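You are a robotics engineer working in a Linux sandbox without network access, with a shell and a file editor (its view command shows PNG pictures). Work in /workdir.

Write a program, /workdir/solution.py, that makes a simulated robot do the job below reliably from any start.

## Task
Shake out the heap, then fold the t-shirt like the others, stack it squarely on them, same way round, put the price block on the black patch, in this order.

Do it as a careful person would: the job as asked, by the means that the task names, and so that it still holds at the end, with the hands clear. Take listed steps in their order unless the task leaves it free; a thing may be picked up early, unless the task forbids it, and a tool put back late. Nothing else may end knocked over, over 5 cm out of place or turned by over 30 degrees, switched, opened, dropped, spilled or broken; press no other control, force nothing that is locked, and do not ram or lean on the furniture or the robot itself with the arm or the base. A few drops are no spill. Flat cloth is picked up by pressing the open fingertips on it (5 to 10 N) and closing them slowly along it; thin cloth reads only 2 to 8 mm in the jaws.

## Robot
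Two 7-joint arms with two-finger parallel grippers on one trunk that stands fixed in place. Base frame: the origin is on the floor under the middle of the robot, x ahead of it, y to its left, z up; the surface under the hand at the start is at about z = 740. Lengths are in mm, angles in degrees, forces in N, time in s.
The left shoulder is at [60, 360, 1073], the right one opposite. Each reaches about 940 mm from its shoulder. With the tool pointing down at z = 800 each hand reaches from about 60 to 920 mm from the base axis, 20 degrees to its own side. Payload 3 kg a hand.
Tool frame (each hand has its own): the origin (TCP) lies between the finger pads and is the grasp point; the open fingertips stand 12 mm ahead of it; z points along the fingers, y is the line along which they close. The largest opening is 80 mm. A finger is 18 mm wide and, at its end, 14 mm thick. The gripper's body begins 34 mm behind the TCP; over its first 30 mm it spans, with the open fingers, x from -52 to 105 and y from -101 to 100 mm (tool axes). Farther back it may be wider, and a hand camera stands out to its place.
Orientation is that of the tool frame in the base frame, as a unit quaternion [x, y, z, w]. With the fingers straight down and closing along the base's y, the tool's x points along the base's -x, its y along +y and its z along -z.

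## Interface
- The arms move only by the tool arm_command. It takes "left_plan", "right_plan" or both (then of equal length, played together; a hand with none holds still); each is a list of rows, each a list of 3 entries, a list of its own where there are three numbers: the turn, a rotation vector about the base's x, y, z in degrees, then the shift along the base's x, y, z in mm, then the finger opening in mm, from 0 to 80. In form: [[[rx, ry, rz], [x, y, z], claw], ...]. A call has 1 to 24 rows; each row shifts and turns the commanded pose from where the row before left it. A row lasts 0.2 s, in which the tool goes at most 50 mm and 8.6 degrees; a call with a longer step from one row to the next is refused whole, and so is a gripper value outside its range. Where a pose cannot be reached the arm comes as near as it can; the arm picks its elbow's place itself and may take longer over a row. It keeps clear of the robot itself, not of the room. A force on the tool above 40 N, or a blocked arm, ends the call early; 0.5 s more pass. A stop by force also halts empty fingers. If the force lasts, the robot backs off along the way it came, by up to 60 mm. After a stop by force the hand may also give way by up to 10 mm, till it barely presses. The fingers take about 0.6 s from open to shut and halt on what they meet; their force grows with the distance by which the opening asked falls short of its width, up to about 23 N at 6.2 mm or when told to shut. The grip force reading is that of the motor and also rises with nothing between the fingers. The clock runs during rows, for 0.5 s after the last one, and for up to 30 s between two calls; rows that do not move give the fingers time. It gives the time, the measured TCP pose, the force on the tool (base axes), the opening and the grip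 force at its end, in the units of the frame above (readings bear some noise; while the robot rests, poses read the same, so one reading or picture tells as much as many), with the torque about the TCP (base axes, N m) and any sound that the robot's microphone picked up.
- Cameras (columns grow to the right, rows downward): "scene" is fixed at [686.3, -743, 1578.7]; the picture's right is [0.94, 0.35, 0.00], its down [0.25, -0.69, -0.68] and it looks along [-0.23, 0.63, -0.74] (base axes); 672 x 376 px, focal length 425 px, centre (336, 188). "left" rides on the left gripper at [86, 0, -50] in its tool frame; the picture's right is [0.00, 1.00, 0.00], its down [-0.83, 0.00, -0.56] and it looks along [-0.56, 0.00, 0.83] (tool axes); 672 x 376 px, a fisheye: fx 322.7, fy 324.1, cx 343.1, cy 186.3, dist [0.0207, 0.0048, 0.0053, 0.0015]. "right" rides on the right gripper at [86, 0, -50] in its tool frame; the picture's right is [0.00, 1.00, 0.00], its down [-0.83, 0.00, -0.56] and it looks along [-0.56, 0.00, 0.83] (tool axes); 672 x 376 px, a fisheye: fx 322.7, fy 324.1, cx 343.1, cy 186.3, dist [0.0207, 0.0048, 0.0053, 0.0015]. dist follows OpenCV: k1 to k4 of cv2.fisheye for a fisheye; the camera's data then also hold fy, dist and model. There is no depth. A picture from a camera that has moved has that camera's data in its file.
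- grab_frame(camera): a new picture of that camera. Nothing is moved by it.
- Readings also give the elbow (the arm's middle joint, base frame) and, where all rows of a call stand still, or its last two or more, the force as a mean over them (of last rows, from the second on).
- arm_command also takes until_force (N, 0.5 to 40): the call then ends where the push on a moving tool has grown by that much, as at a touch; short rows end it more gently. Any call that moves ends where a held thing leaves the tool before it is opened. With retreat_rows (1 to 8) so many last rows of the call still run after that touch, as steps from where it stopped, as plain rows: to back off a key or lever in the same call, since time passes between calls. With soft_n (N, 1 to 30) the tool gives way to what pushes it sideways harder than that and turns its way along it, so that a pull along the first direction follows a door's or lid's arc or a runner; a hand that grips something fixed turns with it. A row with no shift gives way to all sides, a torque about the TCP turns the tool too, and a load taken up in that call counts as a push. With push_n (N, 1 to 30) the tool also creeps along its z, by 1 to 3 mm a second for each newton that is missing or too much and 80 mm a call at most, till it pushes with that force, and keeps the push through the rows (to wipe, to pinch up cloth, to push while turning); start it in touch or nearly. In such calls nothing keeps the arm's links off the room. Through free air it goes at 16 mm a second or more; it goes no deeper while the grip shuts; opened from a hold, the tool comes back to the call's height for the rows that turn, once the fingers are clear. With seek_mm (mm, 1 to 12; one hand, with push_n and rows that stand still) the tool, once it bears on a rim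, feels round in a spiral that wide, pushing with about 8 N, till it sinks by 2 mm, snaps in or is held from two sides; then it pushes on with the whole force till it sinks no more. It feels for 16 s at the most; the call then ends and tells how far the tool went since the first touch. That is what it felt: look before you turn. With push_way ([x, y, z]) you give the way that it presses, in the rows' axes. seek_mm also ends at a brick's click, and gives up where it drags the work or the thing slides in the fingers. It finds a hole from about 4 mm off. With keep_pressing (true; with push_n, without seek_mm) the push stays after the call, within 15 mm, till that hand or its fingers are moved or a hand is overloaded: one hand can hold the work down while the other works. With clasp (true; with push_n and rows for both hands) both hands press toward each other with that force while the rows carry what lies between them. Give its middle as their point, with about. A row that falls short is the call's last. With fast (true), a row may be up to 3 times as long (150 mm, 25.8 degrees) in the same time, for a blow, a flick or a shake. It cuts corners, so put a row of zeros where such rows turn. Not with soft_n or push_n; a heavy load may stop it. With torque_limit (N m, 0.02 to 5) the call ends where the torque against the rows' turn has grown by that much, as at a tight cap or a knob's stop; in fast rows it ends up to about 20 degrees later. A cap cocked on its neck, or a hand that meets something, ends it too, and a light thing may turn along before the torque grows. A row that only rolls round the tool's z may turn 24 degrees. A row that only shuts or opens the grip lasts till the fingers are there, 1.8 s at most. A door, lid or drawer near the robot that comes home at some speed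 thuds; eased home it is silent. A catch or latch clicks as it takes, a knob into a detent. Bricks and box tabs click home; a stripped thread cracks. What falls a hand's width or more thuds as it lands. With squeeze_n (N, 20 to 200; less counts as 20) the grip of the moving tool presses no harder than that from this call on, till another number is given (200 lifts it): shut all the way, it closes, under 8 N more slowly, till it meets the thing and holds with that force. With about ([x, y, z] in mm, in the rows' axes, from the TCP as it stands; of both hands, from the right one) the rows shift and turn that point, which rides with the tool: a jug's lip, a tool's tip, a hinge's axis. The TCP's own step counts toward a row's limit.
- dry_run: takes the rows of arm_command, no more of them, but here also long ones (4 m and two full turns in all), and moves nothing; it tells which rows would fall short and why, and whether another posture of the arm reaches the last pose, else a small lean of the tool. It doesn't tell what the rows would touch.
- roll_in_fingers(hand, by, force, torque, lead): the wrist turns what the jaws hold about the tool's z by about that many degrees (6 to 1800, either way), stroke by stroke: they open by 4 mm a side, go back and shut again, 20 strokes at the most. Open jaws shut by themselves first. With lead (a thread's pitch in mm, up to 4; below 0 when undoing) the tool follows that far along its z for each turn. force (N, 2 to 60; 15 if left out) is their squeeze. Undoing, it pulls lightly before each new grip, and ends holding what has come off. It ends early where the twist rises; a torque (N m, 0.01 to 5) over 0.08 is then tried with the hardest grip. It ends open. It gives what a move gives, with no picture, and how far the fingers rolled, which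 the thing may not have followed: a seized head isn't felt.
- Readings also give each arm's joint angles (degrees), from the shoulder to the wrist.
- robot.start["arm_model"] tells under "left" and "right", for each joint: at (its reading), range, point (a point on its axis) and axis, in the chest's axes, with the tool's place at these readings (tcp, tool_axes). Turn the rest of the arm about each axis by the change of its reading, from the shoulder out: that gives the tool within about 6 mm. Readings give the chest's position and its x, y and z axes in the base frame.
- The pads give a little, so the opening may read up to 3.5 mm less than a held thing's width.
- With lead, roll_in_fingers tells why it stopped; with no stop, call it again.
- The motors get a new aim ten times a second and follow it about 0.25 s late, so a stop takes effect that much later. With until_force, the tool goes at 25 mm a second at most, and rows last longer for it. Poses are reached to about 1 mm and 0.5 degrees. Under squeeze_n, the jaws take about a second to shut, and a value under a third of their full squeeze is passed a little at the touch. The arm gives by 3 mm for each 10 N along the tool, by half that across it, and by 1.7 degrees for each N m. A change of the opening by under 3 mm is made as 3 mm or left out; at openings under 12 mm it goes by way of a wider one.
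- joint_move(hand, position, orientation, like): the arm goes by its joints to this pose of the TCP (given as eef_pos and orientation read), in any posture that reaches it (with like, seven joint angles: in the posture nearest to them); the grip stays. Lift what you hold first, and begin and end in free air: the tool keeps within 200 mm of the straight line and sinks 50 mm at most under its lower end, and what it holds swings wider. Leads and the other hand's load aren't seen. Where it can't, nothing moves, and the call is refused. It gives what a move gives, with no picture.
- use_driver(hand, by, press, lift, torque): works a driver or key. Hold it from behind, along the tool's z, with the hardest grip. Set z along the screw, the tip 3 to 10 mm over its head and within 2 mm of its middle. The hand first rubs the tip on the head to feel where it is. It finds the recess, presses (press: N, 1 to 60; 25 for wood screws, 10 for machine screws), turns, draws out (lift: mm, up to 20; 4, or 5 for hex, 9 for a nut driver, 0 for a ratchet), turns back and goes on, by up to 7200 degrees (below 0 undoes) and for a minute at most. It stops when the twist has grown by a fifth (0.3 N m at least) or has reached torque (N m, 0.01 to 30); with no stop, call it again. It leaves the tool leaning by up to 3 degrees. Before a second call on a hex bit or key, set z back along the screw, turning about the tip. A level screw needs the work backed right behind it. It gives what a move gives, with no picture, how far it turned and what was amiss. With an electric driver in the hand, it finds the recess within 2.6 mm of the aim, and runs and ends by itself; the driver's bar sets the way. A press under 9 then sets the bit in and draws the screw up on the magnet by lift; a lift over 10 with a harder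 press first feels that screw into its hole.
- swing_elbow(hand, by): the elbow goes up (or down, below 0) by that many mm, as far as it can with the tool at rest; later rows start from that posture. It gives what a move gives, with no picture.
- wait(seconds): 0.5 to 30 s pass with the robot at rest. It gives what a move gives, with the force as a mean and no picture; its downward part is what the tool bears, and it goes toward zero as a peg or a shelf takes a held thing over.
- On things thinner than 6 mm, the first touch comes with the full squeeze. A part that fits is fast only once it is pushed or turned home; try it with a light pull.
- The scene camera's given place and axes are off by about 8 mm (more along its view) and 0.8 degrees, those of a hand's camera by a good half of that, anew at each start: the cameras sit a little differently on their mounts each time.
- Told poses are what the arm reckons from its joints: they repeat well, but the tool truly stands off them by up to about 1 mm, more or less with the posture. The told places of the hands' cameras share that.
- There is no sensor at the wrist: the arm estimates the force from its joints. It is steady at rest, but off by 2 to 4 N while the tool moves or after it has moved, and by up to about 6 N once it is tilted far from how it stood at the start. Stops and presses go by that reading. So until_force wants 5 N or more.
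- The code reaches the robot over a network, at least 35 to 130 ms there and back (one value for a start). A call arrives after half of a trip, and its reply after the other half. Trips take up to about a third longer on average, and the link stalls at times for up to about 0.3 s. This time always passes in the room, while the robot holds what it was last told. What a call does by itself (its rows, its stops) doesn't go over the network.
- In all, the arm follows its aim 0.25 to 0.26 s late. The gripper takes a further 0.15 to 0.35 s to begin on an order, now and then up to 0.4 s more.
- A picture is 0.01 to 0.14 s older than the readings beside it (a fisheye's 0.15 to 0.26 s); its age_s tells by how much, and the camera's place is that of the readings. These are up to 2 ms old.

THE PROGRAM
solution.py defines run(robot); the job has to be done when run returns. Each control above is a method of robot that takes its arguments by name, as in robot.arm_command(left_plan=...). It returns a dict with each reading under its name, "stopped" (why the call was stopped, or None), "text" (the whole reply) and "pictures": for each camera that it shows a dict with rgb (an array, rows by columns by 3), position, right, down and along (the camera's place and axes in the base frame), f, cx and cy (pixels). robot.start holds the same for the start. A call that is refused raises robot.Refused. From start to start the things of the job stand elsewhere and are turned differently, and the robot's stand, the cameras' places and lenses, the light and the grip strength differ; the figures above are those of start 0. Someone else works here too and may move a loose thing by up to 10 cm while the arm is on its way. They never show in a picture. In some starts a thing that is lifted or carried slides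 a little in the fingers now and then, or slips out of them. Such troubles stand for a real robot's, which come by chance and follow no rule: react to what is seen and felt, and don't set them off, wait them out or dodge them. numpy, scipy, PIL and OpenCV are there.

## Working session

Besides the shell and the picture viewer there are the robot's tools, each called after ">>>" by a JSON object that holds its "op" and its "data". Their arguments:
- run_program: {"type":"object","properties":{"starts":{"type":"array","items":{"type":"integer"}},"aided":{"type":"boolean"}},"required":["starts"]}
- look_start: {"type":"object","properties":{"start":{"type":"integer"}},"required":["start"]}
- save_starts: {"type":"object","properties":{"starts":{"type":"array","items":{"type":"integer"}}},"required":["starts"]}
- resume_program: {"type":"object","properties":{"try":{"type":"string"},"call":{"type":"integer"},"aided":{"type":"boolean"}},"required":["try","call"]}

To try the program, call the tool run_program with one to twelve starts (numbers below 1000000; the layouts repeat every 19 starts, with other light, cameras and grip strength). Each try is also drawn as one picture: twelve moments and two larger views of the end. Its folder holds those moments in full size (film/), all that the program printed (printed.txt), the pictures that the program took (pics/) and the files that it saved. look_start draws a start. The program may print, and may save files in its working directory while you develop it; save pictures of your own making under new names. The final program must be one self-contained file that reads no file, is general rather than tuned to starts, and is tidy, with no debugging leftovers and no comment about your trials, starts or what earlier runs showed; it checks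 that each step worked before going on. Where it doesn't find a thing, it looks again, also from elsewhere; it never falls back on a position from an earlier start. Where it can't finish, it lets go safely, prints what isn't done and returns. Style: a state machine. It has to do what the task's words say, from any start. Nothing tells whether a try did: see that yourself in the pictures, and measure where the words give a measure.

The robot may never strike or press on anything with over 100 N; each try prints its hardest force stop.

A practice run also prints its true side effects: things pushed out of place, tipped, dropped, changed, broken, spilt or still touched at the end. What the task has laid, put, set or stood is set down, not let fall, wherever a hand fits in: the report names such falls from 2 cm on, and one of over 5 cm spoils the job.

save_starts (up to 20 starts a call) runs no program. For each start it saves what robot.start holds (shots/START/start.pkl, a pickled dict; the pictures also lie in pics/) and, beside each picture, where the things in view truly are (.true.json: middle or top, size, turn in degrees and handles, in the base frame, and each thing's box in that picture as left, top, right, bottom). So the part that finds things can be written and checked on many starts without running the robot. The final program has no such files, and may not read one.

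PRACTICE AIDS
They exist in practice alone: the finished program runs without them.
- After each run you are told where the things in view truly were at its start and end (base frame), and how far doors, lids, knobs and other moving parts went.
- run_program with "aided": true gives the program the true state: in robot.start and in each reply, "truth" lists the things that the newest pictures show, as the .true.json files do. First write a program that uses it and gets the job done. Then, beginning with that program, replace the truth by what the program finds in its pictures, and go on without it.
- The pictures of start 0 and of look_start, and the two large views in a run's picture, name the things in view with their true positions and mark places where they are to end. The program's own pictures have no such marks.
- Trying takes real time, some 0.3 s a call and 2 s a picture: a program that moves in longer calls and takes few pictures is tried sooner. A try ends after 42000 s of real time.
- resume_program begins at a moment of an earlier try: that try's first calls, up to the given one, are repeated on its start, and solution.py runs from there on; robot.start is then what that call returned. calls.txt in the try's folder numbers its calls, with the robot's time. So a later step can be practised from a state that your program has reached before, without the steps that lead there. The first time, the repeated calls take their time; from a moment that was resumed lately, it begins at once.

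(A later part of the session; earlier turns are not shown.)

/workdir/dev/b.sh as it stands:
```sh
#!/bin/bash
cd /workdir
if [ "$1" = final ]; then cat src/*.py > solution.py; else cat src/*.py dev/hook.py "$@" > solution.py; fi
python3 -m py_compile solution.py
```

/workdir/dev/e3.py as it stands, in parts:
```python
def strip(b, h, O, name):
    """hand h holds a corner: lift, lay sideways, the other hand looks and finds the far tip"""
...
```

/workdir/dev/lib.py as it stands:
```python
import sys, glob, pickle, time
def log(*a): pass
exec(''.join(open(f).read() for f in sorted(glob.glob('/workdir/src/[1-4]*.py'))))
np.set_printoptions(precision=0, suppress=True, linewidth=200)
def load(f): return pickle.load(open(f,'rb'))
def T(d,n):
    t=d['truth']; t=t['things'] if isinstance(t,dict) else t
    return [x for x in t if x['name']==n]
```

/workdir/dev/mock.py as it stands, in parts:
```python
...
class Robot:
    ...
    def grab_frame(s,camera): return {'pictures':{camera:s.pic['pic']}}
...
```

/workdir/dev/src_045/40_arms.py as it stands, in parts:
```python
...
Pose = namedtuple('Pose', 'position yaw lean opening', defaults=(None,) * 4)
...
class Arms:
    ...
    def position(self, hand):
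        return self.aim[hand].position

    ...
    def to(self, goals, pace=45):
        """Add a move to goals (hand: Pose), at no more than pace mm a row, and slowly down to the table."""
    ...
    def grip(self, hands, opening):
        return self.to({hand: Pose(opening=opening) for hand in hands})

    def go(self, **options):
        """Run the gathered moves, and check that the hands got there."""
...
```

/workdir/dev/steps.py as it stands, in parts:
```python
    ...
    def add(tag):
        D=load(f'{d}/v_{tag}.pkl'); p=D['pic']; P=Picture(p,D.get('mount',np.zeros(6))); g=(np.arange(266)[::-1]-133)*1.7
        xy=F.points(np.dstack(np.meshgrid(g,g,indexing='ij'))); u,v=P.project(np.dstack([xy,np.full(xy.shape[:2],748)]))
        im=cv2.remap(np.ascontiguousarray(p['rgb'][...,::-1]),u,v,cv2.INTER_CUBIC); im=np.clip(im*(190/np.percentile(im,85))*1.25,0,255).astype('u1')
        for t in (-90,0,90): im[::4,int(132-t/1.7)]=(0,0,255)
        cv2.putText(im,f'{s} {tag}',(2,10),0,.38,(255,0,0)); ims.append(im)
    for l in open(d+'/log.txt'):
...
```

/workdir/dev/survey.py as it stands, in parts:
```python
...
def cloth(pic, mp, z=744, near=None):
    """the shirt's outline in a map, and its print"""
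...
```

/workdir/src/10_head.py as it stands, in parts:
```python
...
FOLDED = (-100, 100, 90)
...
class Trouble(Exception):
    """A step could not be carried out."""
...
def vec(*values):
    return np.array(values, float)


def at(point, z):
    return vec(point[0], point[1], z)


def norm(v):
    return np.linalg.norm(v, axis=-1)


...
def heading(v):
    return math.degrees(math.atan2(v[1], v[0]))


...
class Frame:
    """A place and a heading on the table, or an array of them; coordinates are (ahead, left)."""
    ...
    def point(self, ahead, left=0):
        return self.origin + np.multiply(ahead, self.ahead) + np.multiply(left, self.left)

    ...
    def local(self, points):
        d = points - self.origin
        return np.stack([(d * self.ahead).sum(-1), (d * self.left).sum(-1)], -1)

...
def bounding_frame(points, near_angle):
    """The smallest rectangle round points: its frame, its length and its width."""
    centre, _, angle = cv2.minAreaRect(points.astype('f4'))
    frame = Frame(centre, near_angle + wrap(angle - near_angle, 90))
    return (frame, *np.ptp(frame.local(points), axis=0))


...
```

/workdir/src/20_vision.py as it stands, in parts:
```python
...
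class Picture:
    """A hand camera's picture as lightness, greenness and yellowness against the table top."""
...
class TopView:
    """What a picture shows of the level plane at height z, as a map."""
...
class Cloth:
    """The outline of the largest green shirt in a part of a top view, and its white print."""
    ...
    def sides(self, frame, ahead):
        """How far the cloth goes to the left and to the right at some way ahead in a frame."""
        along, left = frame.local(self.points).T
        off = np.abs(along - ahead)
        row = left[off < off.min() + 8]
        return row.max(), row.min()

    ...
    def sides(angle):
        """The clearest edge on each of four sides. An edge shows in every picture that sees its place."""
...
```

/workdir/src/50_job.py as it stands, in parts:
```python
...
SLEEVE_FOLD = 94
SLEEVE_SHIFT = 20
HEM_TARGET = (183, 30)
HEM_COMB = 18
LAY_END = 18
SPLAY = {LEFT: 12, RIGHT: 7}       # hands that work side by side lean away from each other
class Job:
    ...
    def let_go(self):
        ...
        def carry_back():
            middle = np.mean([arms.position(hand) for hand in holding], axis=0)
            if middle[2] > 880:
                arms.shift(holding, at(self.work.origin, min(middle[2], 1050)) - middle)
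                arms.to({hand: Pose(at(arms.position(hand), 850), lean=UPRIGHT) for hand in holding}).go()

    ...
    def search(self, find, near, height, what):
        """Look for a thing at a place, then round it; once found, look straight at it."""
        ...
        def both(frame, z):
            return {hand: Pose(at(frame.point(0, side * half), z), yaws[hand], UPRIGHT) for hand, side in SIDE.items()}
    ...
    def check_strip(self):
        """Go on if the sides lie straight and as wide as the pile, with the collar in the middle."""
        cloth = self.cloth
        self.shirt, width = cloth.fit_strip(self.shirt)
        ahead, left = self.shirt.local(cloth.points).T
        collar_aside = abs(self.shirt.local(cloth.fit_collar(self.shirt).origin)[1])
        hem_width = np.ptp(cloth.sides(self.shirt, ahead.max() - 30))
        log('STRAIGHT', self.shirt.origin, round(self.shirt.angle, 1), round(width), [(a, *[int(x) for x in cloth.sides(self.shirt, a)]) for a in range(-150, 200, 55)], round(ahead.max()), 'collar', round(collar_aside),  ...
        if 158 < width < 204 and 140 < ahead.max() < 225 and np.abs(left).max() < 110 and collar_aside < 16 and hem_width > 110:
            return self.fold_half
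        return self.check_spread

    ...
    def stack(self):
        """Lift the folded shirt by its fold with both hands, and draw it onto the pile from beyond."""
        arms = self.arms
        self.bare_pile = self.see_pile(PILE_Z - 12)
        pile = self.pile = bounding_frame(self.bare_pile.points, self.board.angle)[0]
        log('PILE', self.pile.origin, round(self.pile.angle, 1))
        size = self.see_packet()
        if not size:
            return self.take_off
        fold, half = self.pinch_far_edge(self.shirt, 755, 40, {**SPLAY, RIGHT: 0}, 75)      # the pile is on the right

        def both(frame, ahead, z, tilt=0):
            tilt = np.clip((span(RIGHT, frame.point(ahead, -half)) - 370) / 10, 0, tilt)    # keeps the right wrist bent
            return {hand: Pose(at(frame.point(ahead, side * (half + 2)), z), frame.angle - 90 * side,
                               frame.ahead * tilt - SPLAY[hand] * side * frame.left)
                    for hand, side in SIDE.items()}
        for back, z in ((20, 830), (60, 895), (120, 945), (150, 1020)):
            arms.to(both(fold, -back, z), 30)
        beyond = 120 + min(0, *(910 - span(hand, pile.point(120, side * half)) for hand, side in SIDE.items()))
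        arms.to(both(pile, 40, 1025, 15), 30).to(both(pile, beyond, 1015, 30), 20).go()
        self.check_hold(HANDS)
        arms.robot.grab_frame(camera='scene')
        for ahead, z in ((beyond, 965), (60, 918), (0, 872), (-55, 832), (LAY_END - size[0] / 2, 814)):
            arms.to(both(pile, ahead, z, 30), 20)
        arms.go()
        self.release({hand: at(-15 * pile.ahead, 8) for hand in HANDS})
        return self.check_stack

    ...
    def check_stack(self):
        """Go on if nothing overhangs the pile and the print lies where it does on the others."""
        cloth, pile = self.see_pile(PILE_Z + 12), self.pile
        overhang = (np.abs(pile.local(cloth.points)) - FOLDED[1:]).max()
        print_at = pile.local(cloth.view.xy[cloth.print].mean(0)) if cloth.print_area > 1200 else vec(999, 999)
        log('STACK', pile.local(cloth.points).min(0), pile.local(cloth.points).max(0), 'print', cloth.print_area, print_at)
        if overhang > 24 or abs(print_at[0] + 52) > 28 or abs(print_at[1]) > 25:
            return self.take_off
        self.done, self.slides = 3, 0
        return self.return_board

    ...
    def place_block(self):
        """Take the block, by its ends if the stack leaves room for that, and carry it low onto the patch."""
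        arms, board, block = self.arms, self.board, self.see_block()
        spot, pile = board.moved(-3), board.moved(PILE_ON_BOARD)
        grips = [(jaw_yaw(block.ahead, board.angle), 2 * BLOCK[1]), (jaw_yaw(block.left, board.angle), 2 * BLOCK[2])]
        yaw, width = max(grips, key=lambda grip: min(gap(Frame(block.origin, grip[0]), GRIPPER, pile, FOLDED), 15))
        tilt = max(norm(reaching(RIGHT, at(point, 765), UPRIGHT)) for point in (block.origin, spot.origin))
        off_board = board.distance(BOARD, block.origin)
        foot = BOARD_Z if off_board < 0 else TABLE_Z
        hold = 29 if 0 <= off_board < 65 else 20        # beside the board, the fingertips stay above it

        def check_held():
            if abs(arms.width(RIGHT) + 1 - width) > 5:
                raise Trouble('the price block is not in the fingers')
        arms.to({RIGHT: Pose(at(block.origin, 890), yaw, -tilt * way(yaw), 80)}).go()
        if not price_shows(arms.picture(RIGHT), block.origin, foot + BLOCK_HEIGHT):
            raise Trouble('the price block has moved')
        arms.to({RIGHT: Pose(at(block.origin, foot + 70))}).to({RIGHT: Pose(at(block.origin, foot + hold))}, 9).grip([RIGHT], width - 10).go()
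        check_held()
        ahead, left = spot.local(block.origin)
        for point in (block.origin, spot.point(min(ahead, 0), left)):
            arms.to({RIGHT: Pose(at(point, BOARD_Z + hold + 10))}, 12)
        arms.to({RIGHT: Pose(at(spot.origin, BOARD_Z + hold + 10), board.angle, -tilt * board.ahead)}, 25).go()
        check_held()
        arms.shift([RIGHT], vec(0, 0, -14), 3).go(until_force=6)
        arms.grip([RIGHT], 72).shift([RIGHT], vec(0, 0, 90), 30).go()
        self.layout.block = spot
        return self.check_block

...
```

View /tmp/b.png

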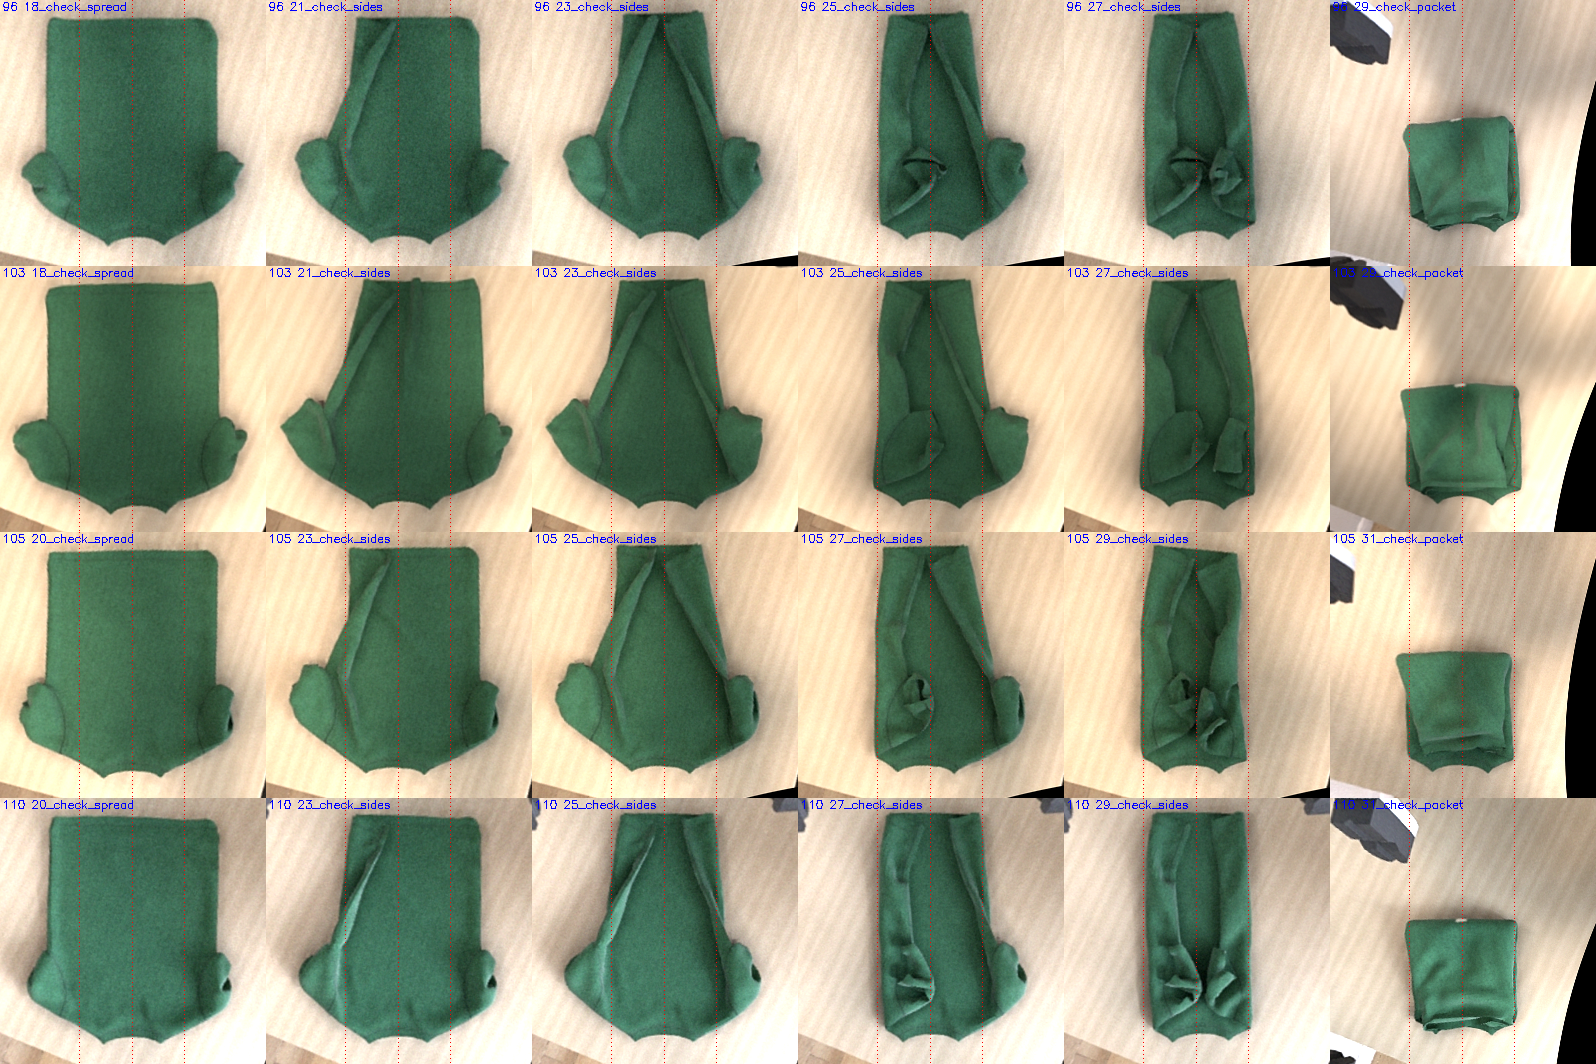

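```bash
cd /workdir && cat > dev/sk.py <<'EOF'
#!/usr/bin/env python3
"""sk.py RUN... : squareness of the packet, and skew on the pile"""
exec(open('/workdir/dev/lib.py').read())
import re, json
for run in sys.argv[1:]:
  for d in sorted(glob.glob(f'/workdir/runs/{run}*'),key=lambda d:int(d.split('start')[1])):
    L=open(d+'/log.txt').read(); i=L.rfind('== stack')
    if i<0 or '== check_stack' not in L[i:]: continue
    m=re.findall(r'(?:STRAIGHT|STRIP) \[ *(-?\d+)\. +(-?\d+)\.\] (\S+)',L[:i])[-1]; S=Frame(vec(*m[:2]),float(m[2]))
    tags=re.findall(r'pic (\S+_stack) right',L[i:]); D=load(f'{d}/v_{tags[1]}.pkl'); P=Picture(D['pic'],D['mount'])
    view=TopView(P,S.point(-95),756); c=Cloth(view,norm(view.xy-S.point(-95))<150)
    K,l,w=bounding_frame(c.points,S.angle); a,b=S.local(c.points).T
    xs=np.arange(-70,71,10)+S.local(K.origin)[1]; e=np.array([a[abs(b-x)<5].max() for x in xs]); fold=-math.degrees(math.atan(np.polyfit(xs,e,1)[0]))
    st=np.arange(-150,-20,10); mid=np.array([np.mean(c.sides(S,x)) for x in st]); axis=math.degrees(math.atan(np.polyfit(st,mid,1)[0]))
    t=T(D,'green t-shirt')[0]; neck=S.local(np.array(t['neck'][:2]))
    h=re.findall(r'stack/pinch_far_edge/pinch \|l \[(-?\d+),(-?\d+),\d+\].*\|r \[(-?\d+),(-?\d+),\d+\]',L[i:])[-1]; h=vec(*h).reshape(2,2); H=Frame(h.mean(0),heading(h[0]-h[1])-90)
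    pred=-H.local(np.array(t['neck'][:2]))
    m=re.search(r'PILE \[ *(-?\d+)\. +(-?\d+)\.\] (\S+)',L[i:]); Pi=Frame(vec(m[1],m[2]),float(m[3]))
    E=load(sorted(glob.glob(d+'/v_*check_stack.pkl'))[-1]); end=Pi.local(np.array(T(E,'green t-shirt')[0]['neck'][:2]))
    print(d[-12:].strip('/'),f'strip {S.angle:.0f}: rect {K.angle-S.angle:.1f} fold {fold:.1f} axis {axis:.1f} hands {H.angle-S.angle:.1f} | neck from hands {pred} in rect {-K.local(np.array(t["neck"][:2]))} -> on pile {end}  len {l:.0f} half {norm(h[0]-h[1])/2:.0f}')
EOF
python3 dev/sk.py 045 047
```

```text
045_start93 strip -25: rect 0.9 fold 1.3 axis 2.9 hands 1.2 | neck from hands [174.   8.] in rect [90.  9.] -> on pile [104. -16.]  len 197 half 84
045_start94 strip -31: rect 0.6 fold 2.4 axis 3.0 hands 1.6 | neck from hands [163.  -2.] in rect [85.  0.] -> on pile [97.  0.]  len 187 half 79
045_start95 strip 3: rect -0.6 fold -0.6 axis 1.7 hands -0.8 | neck from hands [168.   4.] in rect [86.  2.] -> on pile [ 96. -12.]  len 191 half 75
045_start96 strip -29: rect 0.1 fold 0.6 axis 6.2 hands 1.1 | neck from hands [165.   1.] in rect [83.  3.] -> on pile [95. -2.]  len 193 half 83
045_start97 strip 3: rect -0.8 fold 0.6 axis 0.7 hands 0.7 | neck from hands [170.  -3.] in rect [88.  2.] -> on pile [97.  9.]  len 189 half 81
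045_start99 strip -24: rect 0.1 fold -0.2 axis 1.6 hands 0.2 | neck from hands [167.   8.] in rect [90.  7.] -> on pile [ 91. -10.]  len 190 half 83
045_start100 strip -27: rect -0.5 fold 1.3 axis 0.3 hands 0.0 | neck from hands [168.   0.] in rect [87.  1.] -> on pile [101.   5.]  len 194 half 83
045_start101 strip -3: rect -1.1 fold -1.5 axis -1.3 hands -0.8 | neck from hands [165.  13.] in rect [87. 14.] -> on pile [ 92. -15.]  len 188 half 76
045_start102 strip 3: rect -0.1 fold 3.8 axis -0.5 hands 2.3 | neck from hands [175.  -3.] in rect [92.  5.] -> on pile [97. -2.]  len 199 half 82
045_start104 strip -27: rect 0.7 fold -0.9 axis -1.1 hands -1.2 | neck from hands [164.  11.] in rect [86.  4.] -> on pile [100.  -9.]  len 186 half 81
047_start96 strip -29: rect 3.9 fold 4.1 axis 1.8 hands 3.6 | neck from hands [162.  -9.] in rect [ 82. -10.] -> on pile [90. 19.]  len 189 half 76
047_start98 strip -29: rect 0.9 fold -0.3 axis 3.9 hands -0.1 | neck from hands [157.   1.] in rect [82. -2.] -> on pile [79. 21.]  len 184 half 78
047_start100 strip -26: rect -1.2 fold 0.3 axis -0.8 hands -0.6 | neck from hands [165.   5.] in rect [86.  4.] -> on pile [89. -4.]  len 190 half 77
047_start101 strip -7: rect 3.4 fold 1.2 axis 2.7 hands 1.7 | neck from hands [169.   2.] in rect [86. -5.] -> on pile [92.  4.]  len 191 half 78
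047_start103 strip -26: rect 4.4 fold 3.0 axis 3.3 hands 3.7 | neck from hands [166.  -0.] in rect [85. -3.] -> on pile [86. -7.]  len 199 half 83
047_start105 strip -26: rect -1.5 fold -1.9 axis 0.1 hands -2.7 | neck from hands [176.   1.] in rect [91. -3.] -> on pile [102.   7.]  len 201 half 80
047_start106 strip -1: rect 1.0 fold 1.6 axis -0.9 hands 0.6 | neck from hands [171.  -3.] in rect [88. -3.] -> on pile [98.  6.]  len 190 half 78
047_start107 strip 2: rect -1.5 fold -1.1 axis -1.7 hands -0.7 | neck from hands [167.   5.] in rect [89.  7.] -> on pile [100.  -9.]  len 186 half 74
047_start108 strip 0: rect 0.0 fold 0.3 axis -0.2 hands 0.8 | neck from hands [163.   1.] in rect [86.  2.] -> on pile [88.  9.]  len 182 half 75
047_start109 strip -2: rect 0.2 fold 1.8 axis -0.2 hands 1.8 | neck from hands [165.   2.] in rect [87.  6.] -> on pile [88.  0.]  len 190 half 75
047_start110 strip -21: rect -2.2 fold -1.2 axis 1.6 hands -1.3 | neck from hands [168.  -5.] in rect [86. -3.] -> on pile [100.  -5.]  len 190 half 78
047_start111 strip 23: rect 0.8 fold 0.6 axis -0.9 hands 0.5 | neck from hands [175.   7.] in rect [91.  7.] -> on pile [96. -5.]  len 196 half 78
```

```bash
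cd /workdir && python3 - <<'EOF'
exec(open('/workdir/dev/lib.py').read())
import re
ims=[]
for s in (96,98,103,110,105,100):
    d=f'/workdir/runs/047_start{s}'; L=open(d+'/log.txt').read(); L=L[L.rfind('== stack'):]
    tags=re.findall(r'pic (\S+_stack) (\S+)',L)
    for tag,cam in tags[1:]:
        D=load(f'{d}/v_{tag}.pkl'); p=D['pic']; im=np.ascontiguousarray(p['rgb'][...,::-1]); t=T(D,'green t-shirt')[0]
        if cam=='scene':
            c=np.array(t['centre'])-p['position']; u=int(p['cx']+p['f']*(c@p['right'])/(c@p['along'])); v=int(p['cy']+p['f']*(c@p['down'])/(c@p['along']))
            v=max(v,70); im=cv2.resize(im[v-70:v+70,u-70:u+70],(376,376),interpolation=cv2.INTER_CUBIC)
        elif tag==tags[1][0]:
            im=im[:,150:526]
        else: continue
        im=np.clip(im*(190/np.percentile(im,85))*1.25,0,255).astype('u1'); cv2.putText(im,f'{s} {tag}',(2,14),0,.5,(255,0,0)); ims.append(im)
cv2.imwrite('/tmp/a.png',np.vstack([np.hstack(ims[i:i+4]) for i in range(0,12,4)]))
EOF
sed -n '/== stack/,/== return/p' runs/047_start98/log.txt | cut -c1-230
```

```text
== stack (after call 327)
#329 [2045s 438] stack/see_pile/look |l [544,621,940] Fz1.0 w79.8 q[-46,11,18,126,-5,44,4] Ey441 |r [662,-10,1057] Fz-1.3 w79.6 q[28,35,3,68,-2,86,1] Ey-239
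#330 pic 57_stack right 775.0 0.29 [[473, 291, 744], [452, 255, 745], [493, 213, 749], [548, 229, 763], [463, 281, 742]]
PILE [731.  24.] 21.8
#332 [2047s 440] stack/see_packet/see_cloth/look |l [544,621,940] Fz1.3 w79.8 q[-46,11,18,126,-4,44,3] Ey441 |r [501,200,1024] Fz0.0 w79.6 q[45,43,11,61,-7,88,3] Ey-155
#333 pic 58_stack right 775.0 0.29 [[473, 291, 744], [452, 255, 745], [493, 213, 749], [548, 229, 763], [463, 281, 742]]
PACKET [535. 241.] -28 185 186 fill 0.88
#335 [2050s 445] stack/pinch_far_edge/pinch |l [640,275,868] Fz1.9 w39.8 q[-35,35,43,112,-18,51,-100] Ey444 |r [564,136,867] Fz0.7 w39.5 q[34,43,12,86,-5,53,-16] Ey-191
#336 pic 59_stack right 775.0 0.29 [[473, 291, 744], [452, 255, 745], [493, 213, 749], [548, 229, 763], [463, 281, 742]]
#338 [2075s 449] stack/pinch_far_edge/pinch |l [639,275,760] Fz5.3 w6.8 q[-29,48,36,109,-26,42,-97] Ey452 |r [564,138,760] Fz8.2 w6.8 q[36,54,9,84,-5,43,-16] Ey-170
#340 [2143s 455] stack |l [692,162,1022] Fz0.0 w6.5 q[-14,18,33,110,-12,40,-53] Ey355 |r [724,10,1020] Fz-0.1 w6.5 q[17,34,14,82,-4,51,-71] Ey-268
#342 [2163s 457] stack |l [812,144,1014] Fz-0.9 w6.4 q[1,34,18,91,-37,29,-26] Ey329 |r [871,-8,1012] Fz-0.3 w6.2 q[15,57,14,51,-7,40,-88] Ey-259
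#343 pic 60_stack scene 1026.0 0.1 [[831, 124, 844], [852, 25, 858], [868, 31, 894], [846, 68, 922], [864, 84, 840]]
#345 [2209s 461] stack |l [633,73,814] Fz4.6 w6.5 q[34,36,-12,114,-78,7,34] Ey236 |r [693,-79,815] Fz4.9 w6.5 q[11,42,12,113,-7,-4,-87] Ey-293
#347 [2288s 469] stack/release |l [618,67,892] Fz0.5 w19.9 q[-14,32,41,116,-22,33,-29] Ey359 |r [678,-85,891] Fz-0.1 w19.5 q[8,35,17,97,-4,49,-87] Ey-302
== check_stack (after call 347)
#349 [2291s 473] check_stack/see_pile/look |l [545,620,939] Fz0.6 w80.0 q[-48,11,20,126,-6,44,4] Ey444 |r [661,-14,1058] Fz-1.4 w79.7 q[28,35,4,69,-2,86,1] Ey-241
#350 pic 61_check_stack right 824.0 0.31 [[770, 116, 801], [806, 7, 799], [770, 0, 813], [741, 27, 797], [797, 73, 794]]
STACK [-110.  -91.] [ 84. 107.] print 3644 [-68.   6.]
== return_board (after call 350)
```

View /tmp/a.png

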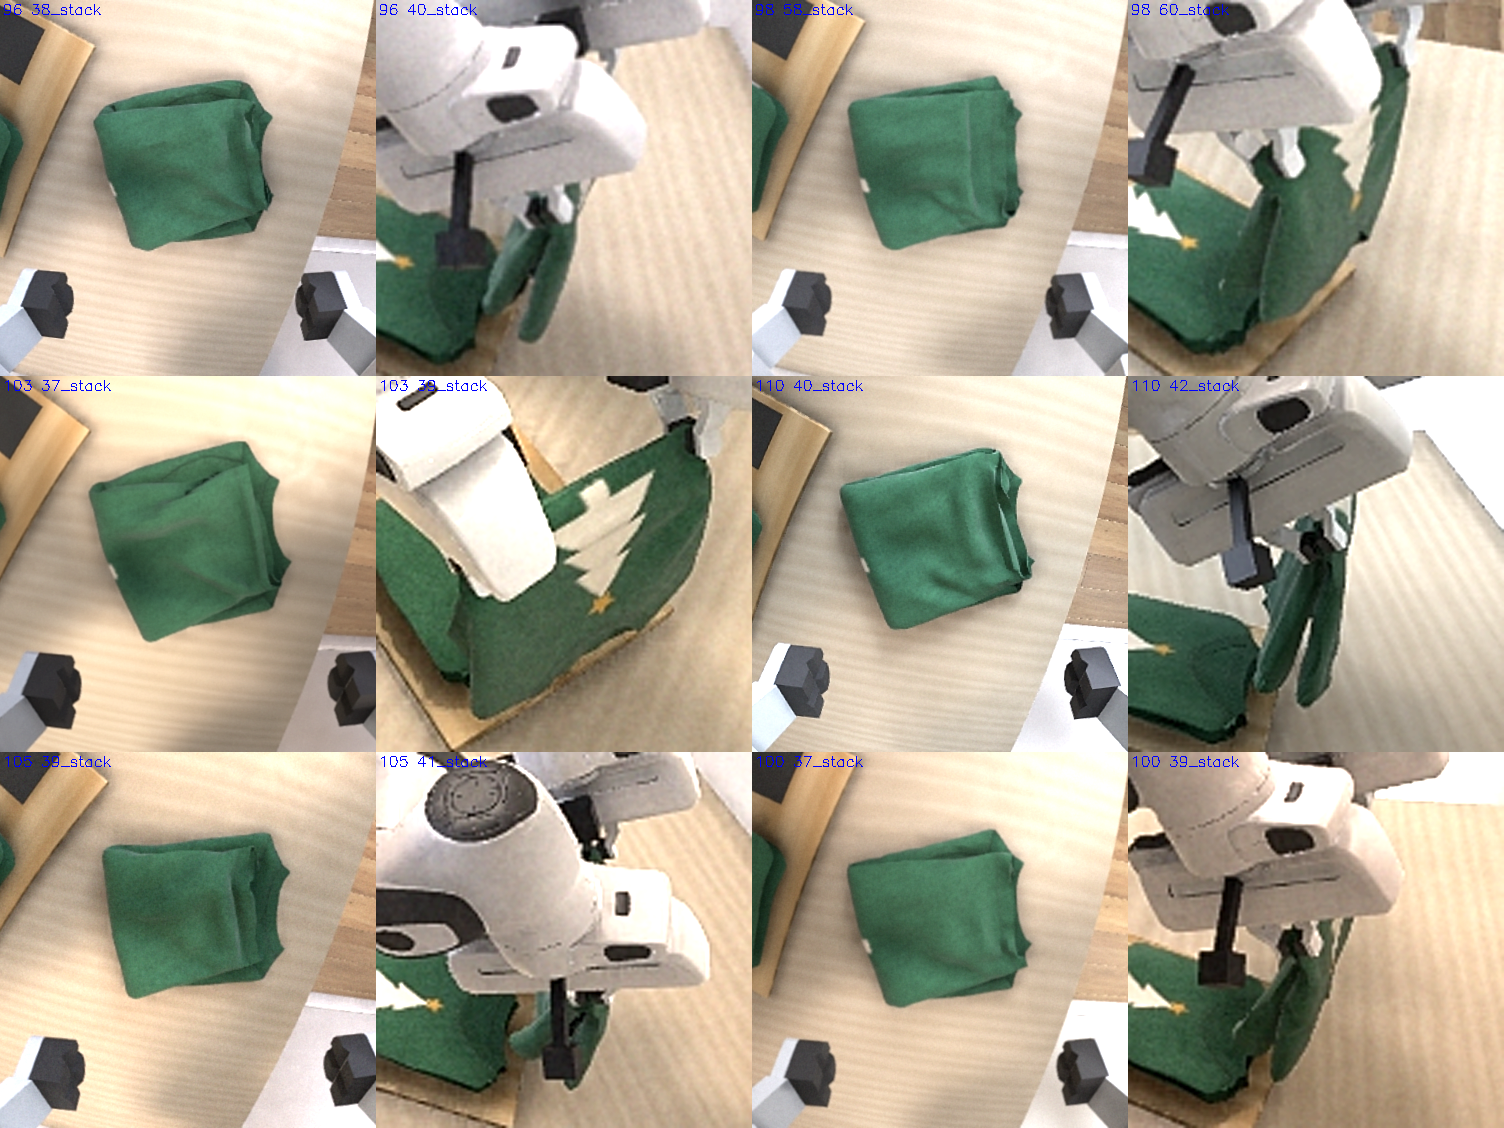

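```bash
cd /workdir && for s in 96 98 100 101 103 105 106 107 108 109 110 111; do L=runs/047_start$s/log.txt; echo "$s $(grep VARIANT $L) strip: $(grep STRAIGHT $L | awk '{print $5}' | tr '\n' ' ') top: $(grep 'pic.*check_sides' $L | tail -3 | awk '{print $5}' | tr '\n' ' ') packet $(grep 'pic.*check_packet' $L | head -1 | awk '{print $5}') stack $(grep 'pic.*check_stack' $L | awk '{print $5}') lay: $(grep -B1 'stack/release' $L | sed -E 's/^#[0-9]+ \[[0-9]+s ([0-9]+)\].*Fz([-0-9.]+).*q\[[-0-9]+,[-0-9]+,[-0-9]+,[-0-9]+,([-0-9]+,[-0-9]+),.*Fz([-0-9.]+).*q\[[-0-9]+,[-0-9]+,[-0-9]+,[-0-9]+,([-0-9]+,[-0-9]+),.*/t\1 F\2 L\3 F\4 R\5/' | tr '\n' '|') $(grep -c '== shake_out\|== draw_out' $L) shakes; slides $(grep -c SLIDE $L)"; done; grep -h "^BOARD\|^SLIDE" runs/047_start{96,110}/log.txt
```

```text
96 VARIANT 18 strip: 183  top: 773.0 772.0 790.0  packet 780.0 stack 823.0 lay: t277 F2.3 L-40,-3 F3.3 R-8,-2|t285 F-0.7 L-11,33 F-0.5 R-3,52| 2 shakes; slides 8
98 VARIANT 34 strip: 155 174  top: 774.0 772.0 784.0  packet 775.0 stack 824.0 lay: t461 F4.6 L-78,7 F4.9 R-7,-4|t469 F0.5 L-22,33 F-0.1 R-4,49| 6 shakes; slides 6
100 VARIANT 18 strip: 179  top: 771.0 775.0 777.0  packet 777.0 stack 827.0 lay: t267 F2.9 L-87,23 F2.8 R-6,-5|t270 F0.1 L-34,33 F0.3 R-4,47| 2 shakes; slides 7
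101 VARIANT 34 strip: 183  top: 773.0 775.0 774.0  packet 777.0 stack 822.0 lay: t260 F5.0 L-21,24 F5.0 R36,7|t263 F-0.8 L-12,39 F2.3 R14,30| 2 shakes; slides 4
103 VARIANT 18 strip: 188  top: 770.0 769.0 771.0  packet 782.0 stack 827.0 lay: t285 F4.2 L-50,-4 F1.8 R-7,-8|t292 F0.5 L-17,35 F1.2 R-1,46| 2 shakes; slides 6
105 VARIANT 18 strip: 169  top: 775.0 775.0 784.0  packet 783.0 stack 824.0 lay: t302 F0.7 L-70,-15 F3.4 R13,-8|t310 F-0.7 L-19,31 F-1.8 R12,45| 3 shakes; slides 7
106 VARIANT 34 strip: 167  top: 773.0 773.0 786.0  packet 776.0 stack 823.0 lay: t237 F5.8 L-44,42 F5.6 R47,18|t241 F1.4 L-32,51 F-1.9 R14,38| 2 shakes; slides 4
107 VARIANT 34 strip: 166  top: 778.0 778.0 780.0  packet 778.0 stack 826.0 lay: t258 F7.2 L-24,20 F5.3 R0,2|t261 F-2.4 L-13,39 F-0.1 R10,32| 2 shakes; slides 5
108 VARIANT 18 strip: 166  top: 773.0 778.0 779.0  packet 784.0 stack 825.0 lay: t267 F7.1 L-30,26 F2.3 R40,10|t275 F2.1 L-17,42 F-1.0 R14,35| 2 shakes; slides 5
109 VARIANT 18 strip: 175  top: 775.0 769.0 774.0  packet 778.0 stack 823.0 lay: t266 F5.8 L-28,31 F6.5 R25,10|t270 F0.5 L-19,43 F-0.9 R11,35| 2 shakes; slides 4
110 VARIANT 34 strip: 173  top: 778.0 776.0 775.0  packet 775.0 stack 825.0 lay: t307 F4.0 L-77,12 F1.8 R15,-1|t310 F0.7 L-26,37 F-1.0 R9,53| 3 shakes; slides 8
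111 VARIANT 34 strip: 22.8  top: 775.0 780.0 778.0  packet 776.0 stack 824.0 lay: t290 F4.8 L-22,48 F4.0 R33,21|t298 F-0.4 L-16,54 F-1.1 R10,38| 2 shakes; slides 5
BOARD [ 780. -321.] 45.0 -81 343 58
SLIDE [ 780. -321.] 45 -> [ 809. -292.] 45 push
BOARD [ 803. -295.] 45.0 -109 340 56
SLIDE [ 803. -295.] 45 -> [ 748. -115.] 30 drag
BOARD [ 752. -120.] 29.4 -113 179 83
SLIDE [ 752. -120.] 29 -> [699.  69.] 16 drag
BOARD [703.  64.] 14.5 -113 32 125
SLIDE [703.  64.] 14 -> [590. -30.] 20 drag
BOARD [595. -27.] 19.7 12 27 29
SLIDE [596. -26.] 20 -> [646.  24.] 20 push
SLIDE [644.  18.] 18 -> [ 722. -140.] 31 drag
SLIDE [ 716. -126.] 33 -> [ 828. -272.] 45 drag
SLIDE [ 822. -266.] 45 -> [ 779. -321.] 45 drag
BOARD [ 822. -314.] 54.2 -106 346 73
SLIDE [ 822. -314.] 54 -> [ 845. -281.] 54 push
BOARD [ 841. -289.] 53.7 -132 348 76
SLIDE [ 841. -289.] 54 -> [ 724. -151.] 38 drag
BOARD [ 732. -166.] 35.9 -80 208 25
SLIDE [ 732. -166.] 36 -> [813. -52.] 36 push
BOARD [812. -59.] 33.0 -190 180 150
SLIDE [812. -59.] 33 -> [590. -30.] 20 drag
BOARD [603. -34.] 20.0 7 34 34
SLIDE [605. -33.] 20 -> [628.  -1.] 20 drag
SLIDE [627.  -9.] 18 -> [ 741. -137.] 36 drag
SLIDE [ 728. -117.] 35 -> [ 864. -258.] 54 drag
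SLIDE [ 849. -244.] 55 -> [ 823. -315.] 54 drag
```

```bash
cd /workdir && python3 - <<'EOF'
p='/workdir/src/50_job.py'; s=open(p).read()
def rep(a,b):
    global s
    assert s.count(a)==1,(s.count(a),a); s=s.replace(a,b)
rep("HEM_TARGET = (183, 30)","HEM_TARGET = (182, 28)")
rep("SLEEVE_SHIFT = 20","SLEEVE_SHIFT = 21")
rep("LAY_END = 18","LAY_END = 20")
rep("158 < width < 204","156 < width < 194")
rep("""        arms.robot.grab_frame(camera='scene')
        for ahead, z in ((beyond, 965), (60, 918), (0, 872), (-55, 832), (LAY_END - size[0] / 2, 814)):
            arms.to(both(pile, ahead, z, 30), 20)
        arms.go()
""","""        arms.robot.grab_frame(camera='scene')
        for ahead, z, tilt in ((beyond, 965, 30), (60, 918, 25), (0, 872, 19), (-55, 832, 14), (LAY_END - size[0] / 2, 814, 12)):
            arms.to(both(pile, ahead, z, tilt), 20)
        arms.go()
        arms.robot.grab_frame(camera='scene')
""")
rep("""        arms.to({RIGHT: Pose(at(block.origin, foot + 70))}).to({RIGHT: Pose(at(block.origin, foot + hold))}, 9).grip([RIGHT], width - 10).go()
        check_held()
""","""        arms.to({RIGHT: Pose(at(block.origin, foot + 70))}).go()
        arms.to({RIGHT: Pose(at(block.origin, foot + hold))}, 5).go(until_force=10)
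        if arms.position(RIGHT)[2] > foot + hold + 4:
            raise Trouble('something is in the way of the fingers')
        arms.grip([RIGHT], width - 10).go()
        check_held()
""")
rep("""        overhang = (np.abs(pile.local(cloth.points)) - FOLDED[1:]).max()
        print_at = pile.local(cloth.view.xy[cloth.print].mean(0)) if cloth.print_area > 1200 else vec(999, 999)
        log('STACK', pile.local(cloth.points).min(0), pile.local(cloth.points).max(0), 'print', cloth.print_area, print_at)
        if overhang > 24 or abs(print_at[0] + 52) > 28 or abs(print_at[1]) > 25:
""","""        overhang = (np.abs(pile.local(cloth.points)) - FOLDED[1:]).max()
        print_at = pile.local(cloth.view.xy[cloth.print].mean(0)) if cloth.print_area > 1200 else vec(999, 999)
        log('STACK', pile.local(cloth.points).min(0), pile.local(cloth.points).max(0), 'print', cloth.print_area, print_at)
        if FORCE and not self.visits[self.take_off] or overhang > 24 or abs(print_at[0] + 52) > 28 or abs(print_at[1]) > 25:
""")
open(p,'w').write(s)
EOF
cat > /tmp/stop.py <<'EOF'
def variant(robot):
    global FORCE
    FORCE = round(robot.start['right_eef_pos'][0]) in (452, 637)
    log('VARIANT', int(FORCE))
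EOF
dev/b.sh /tmp/stop.py dev/full.py
```

```text
(no output)
```

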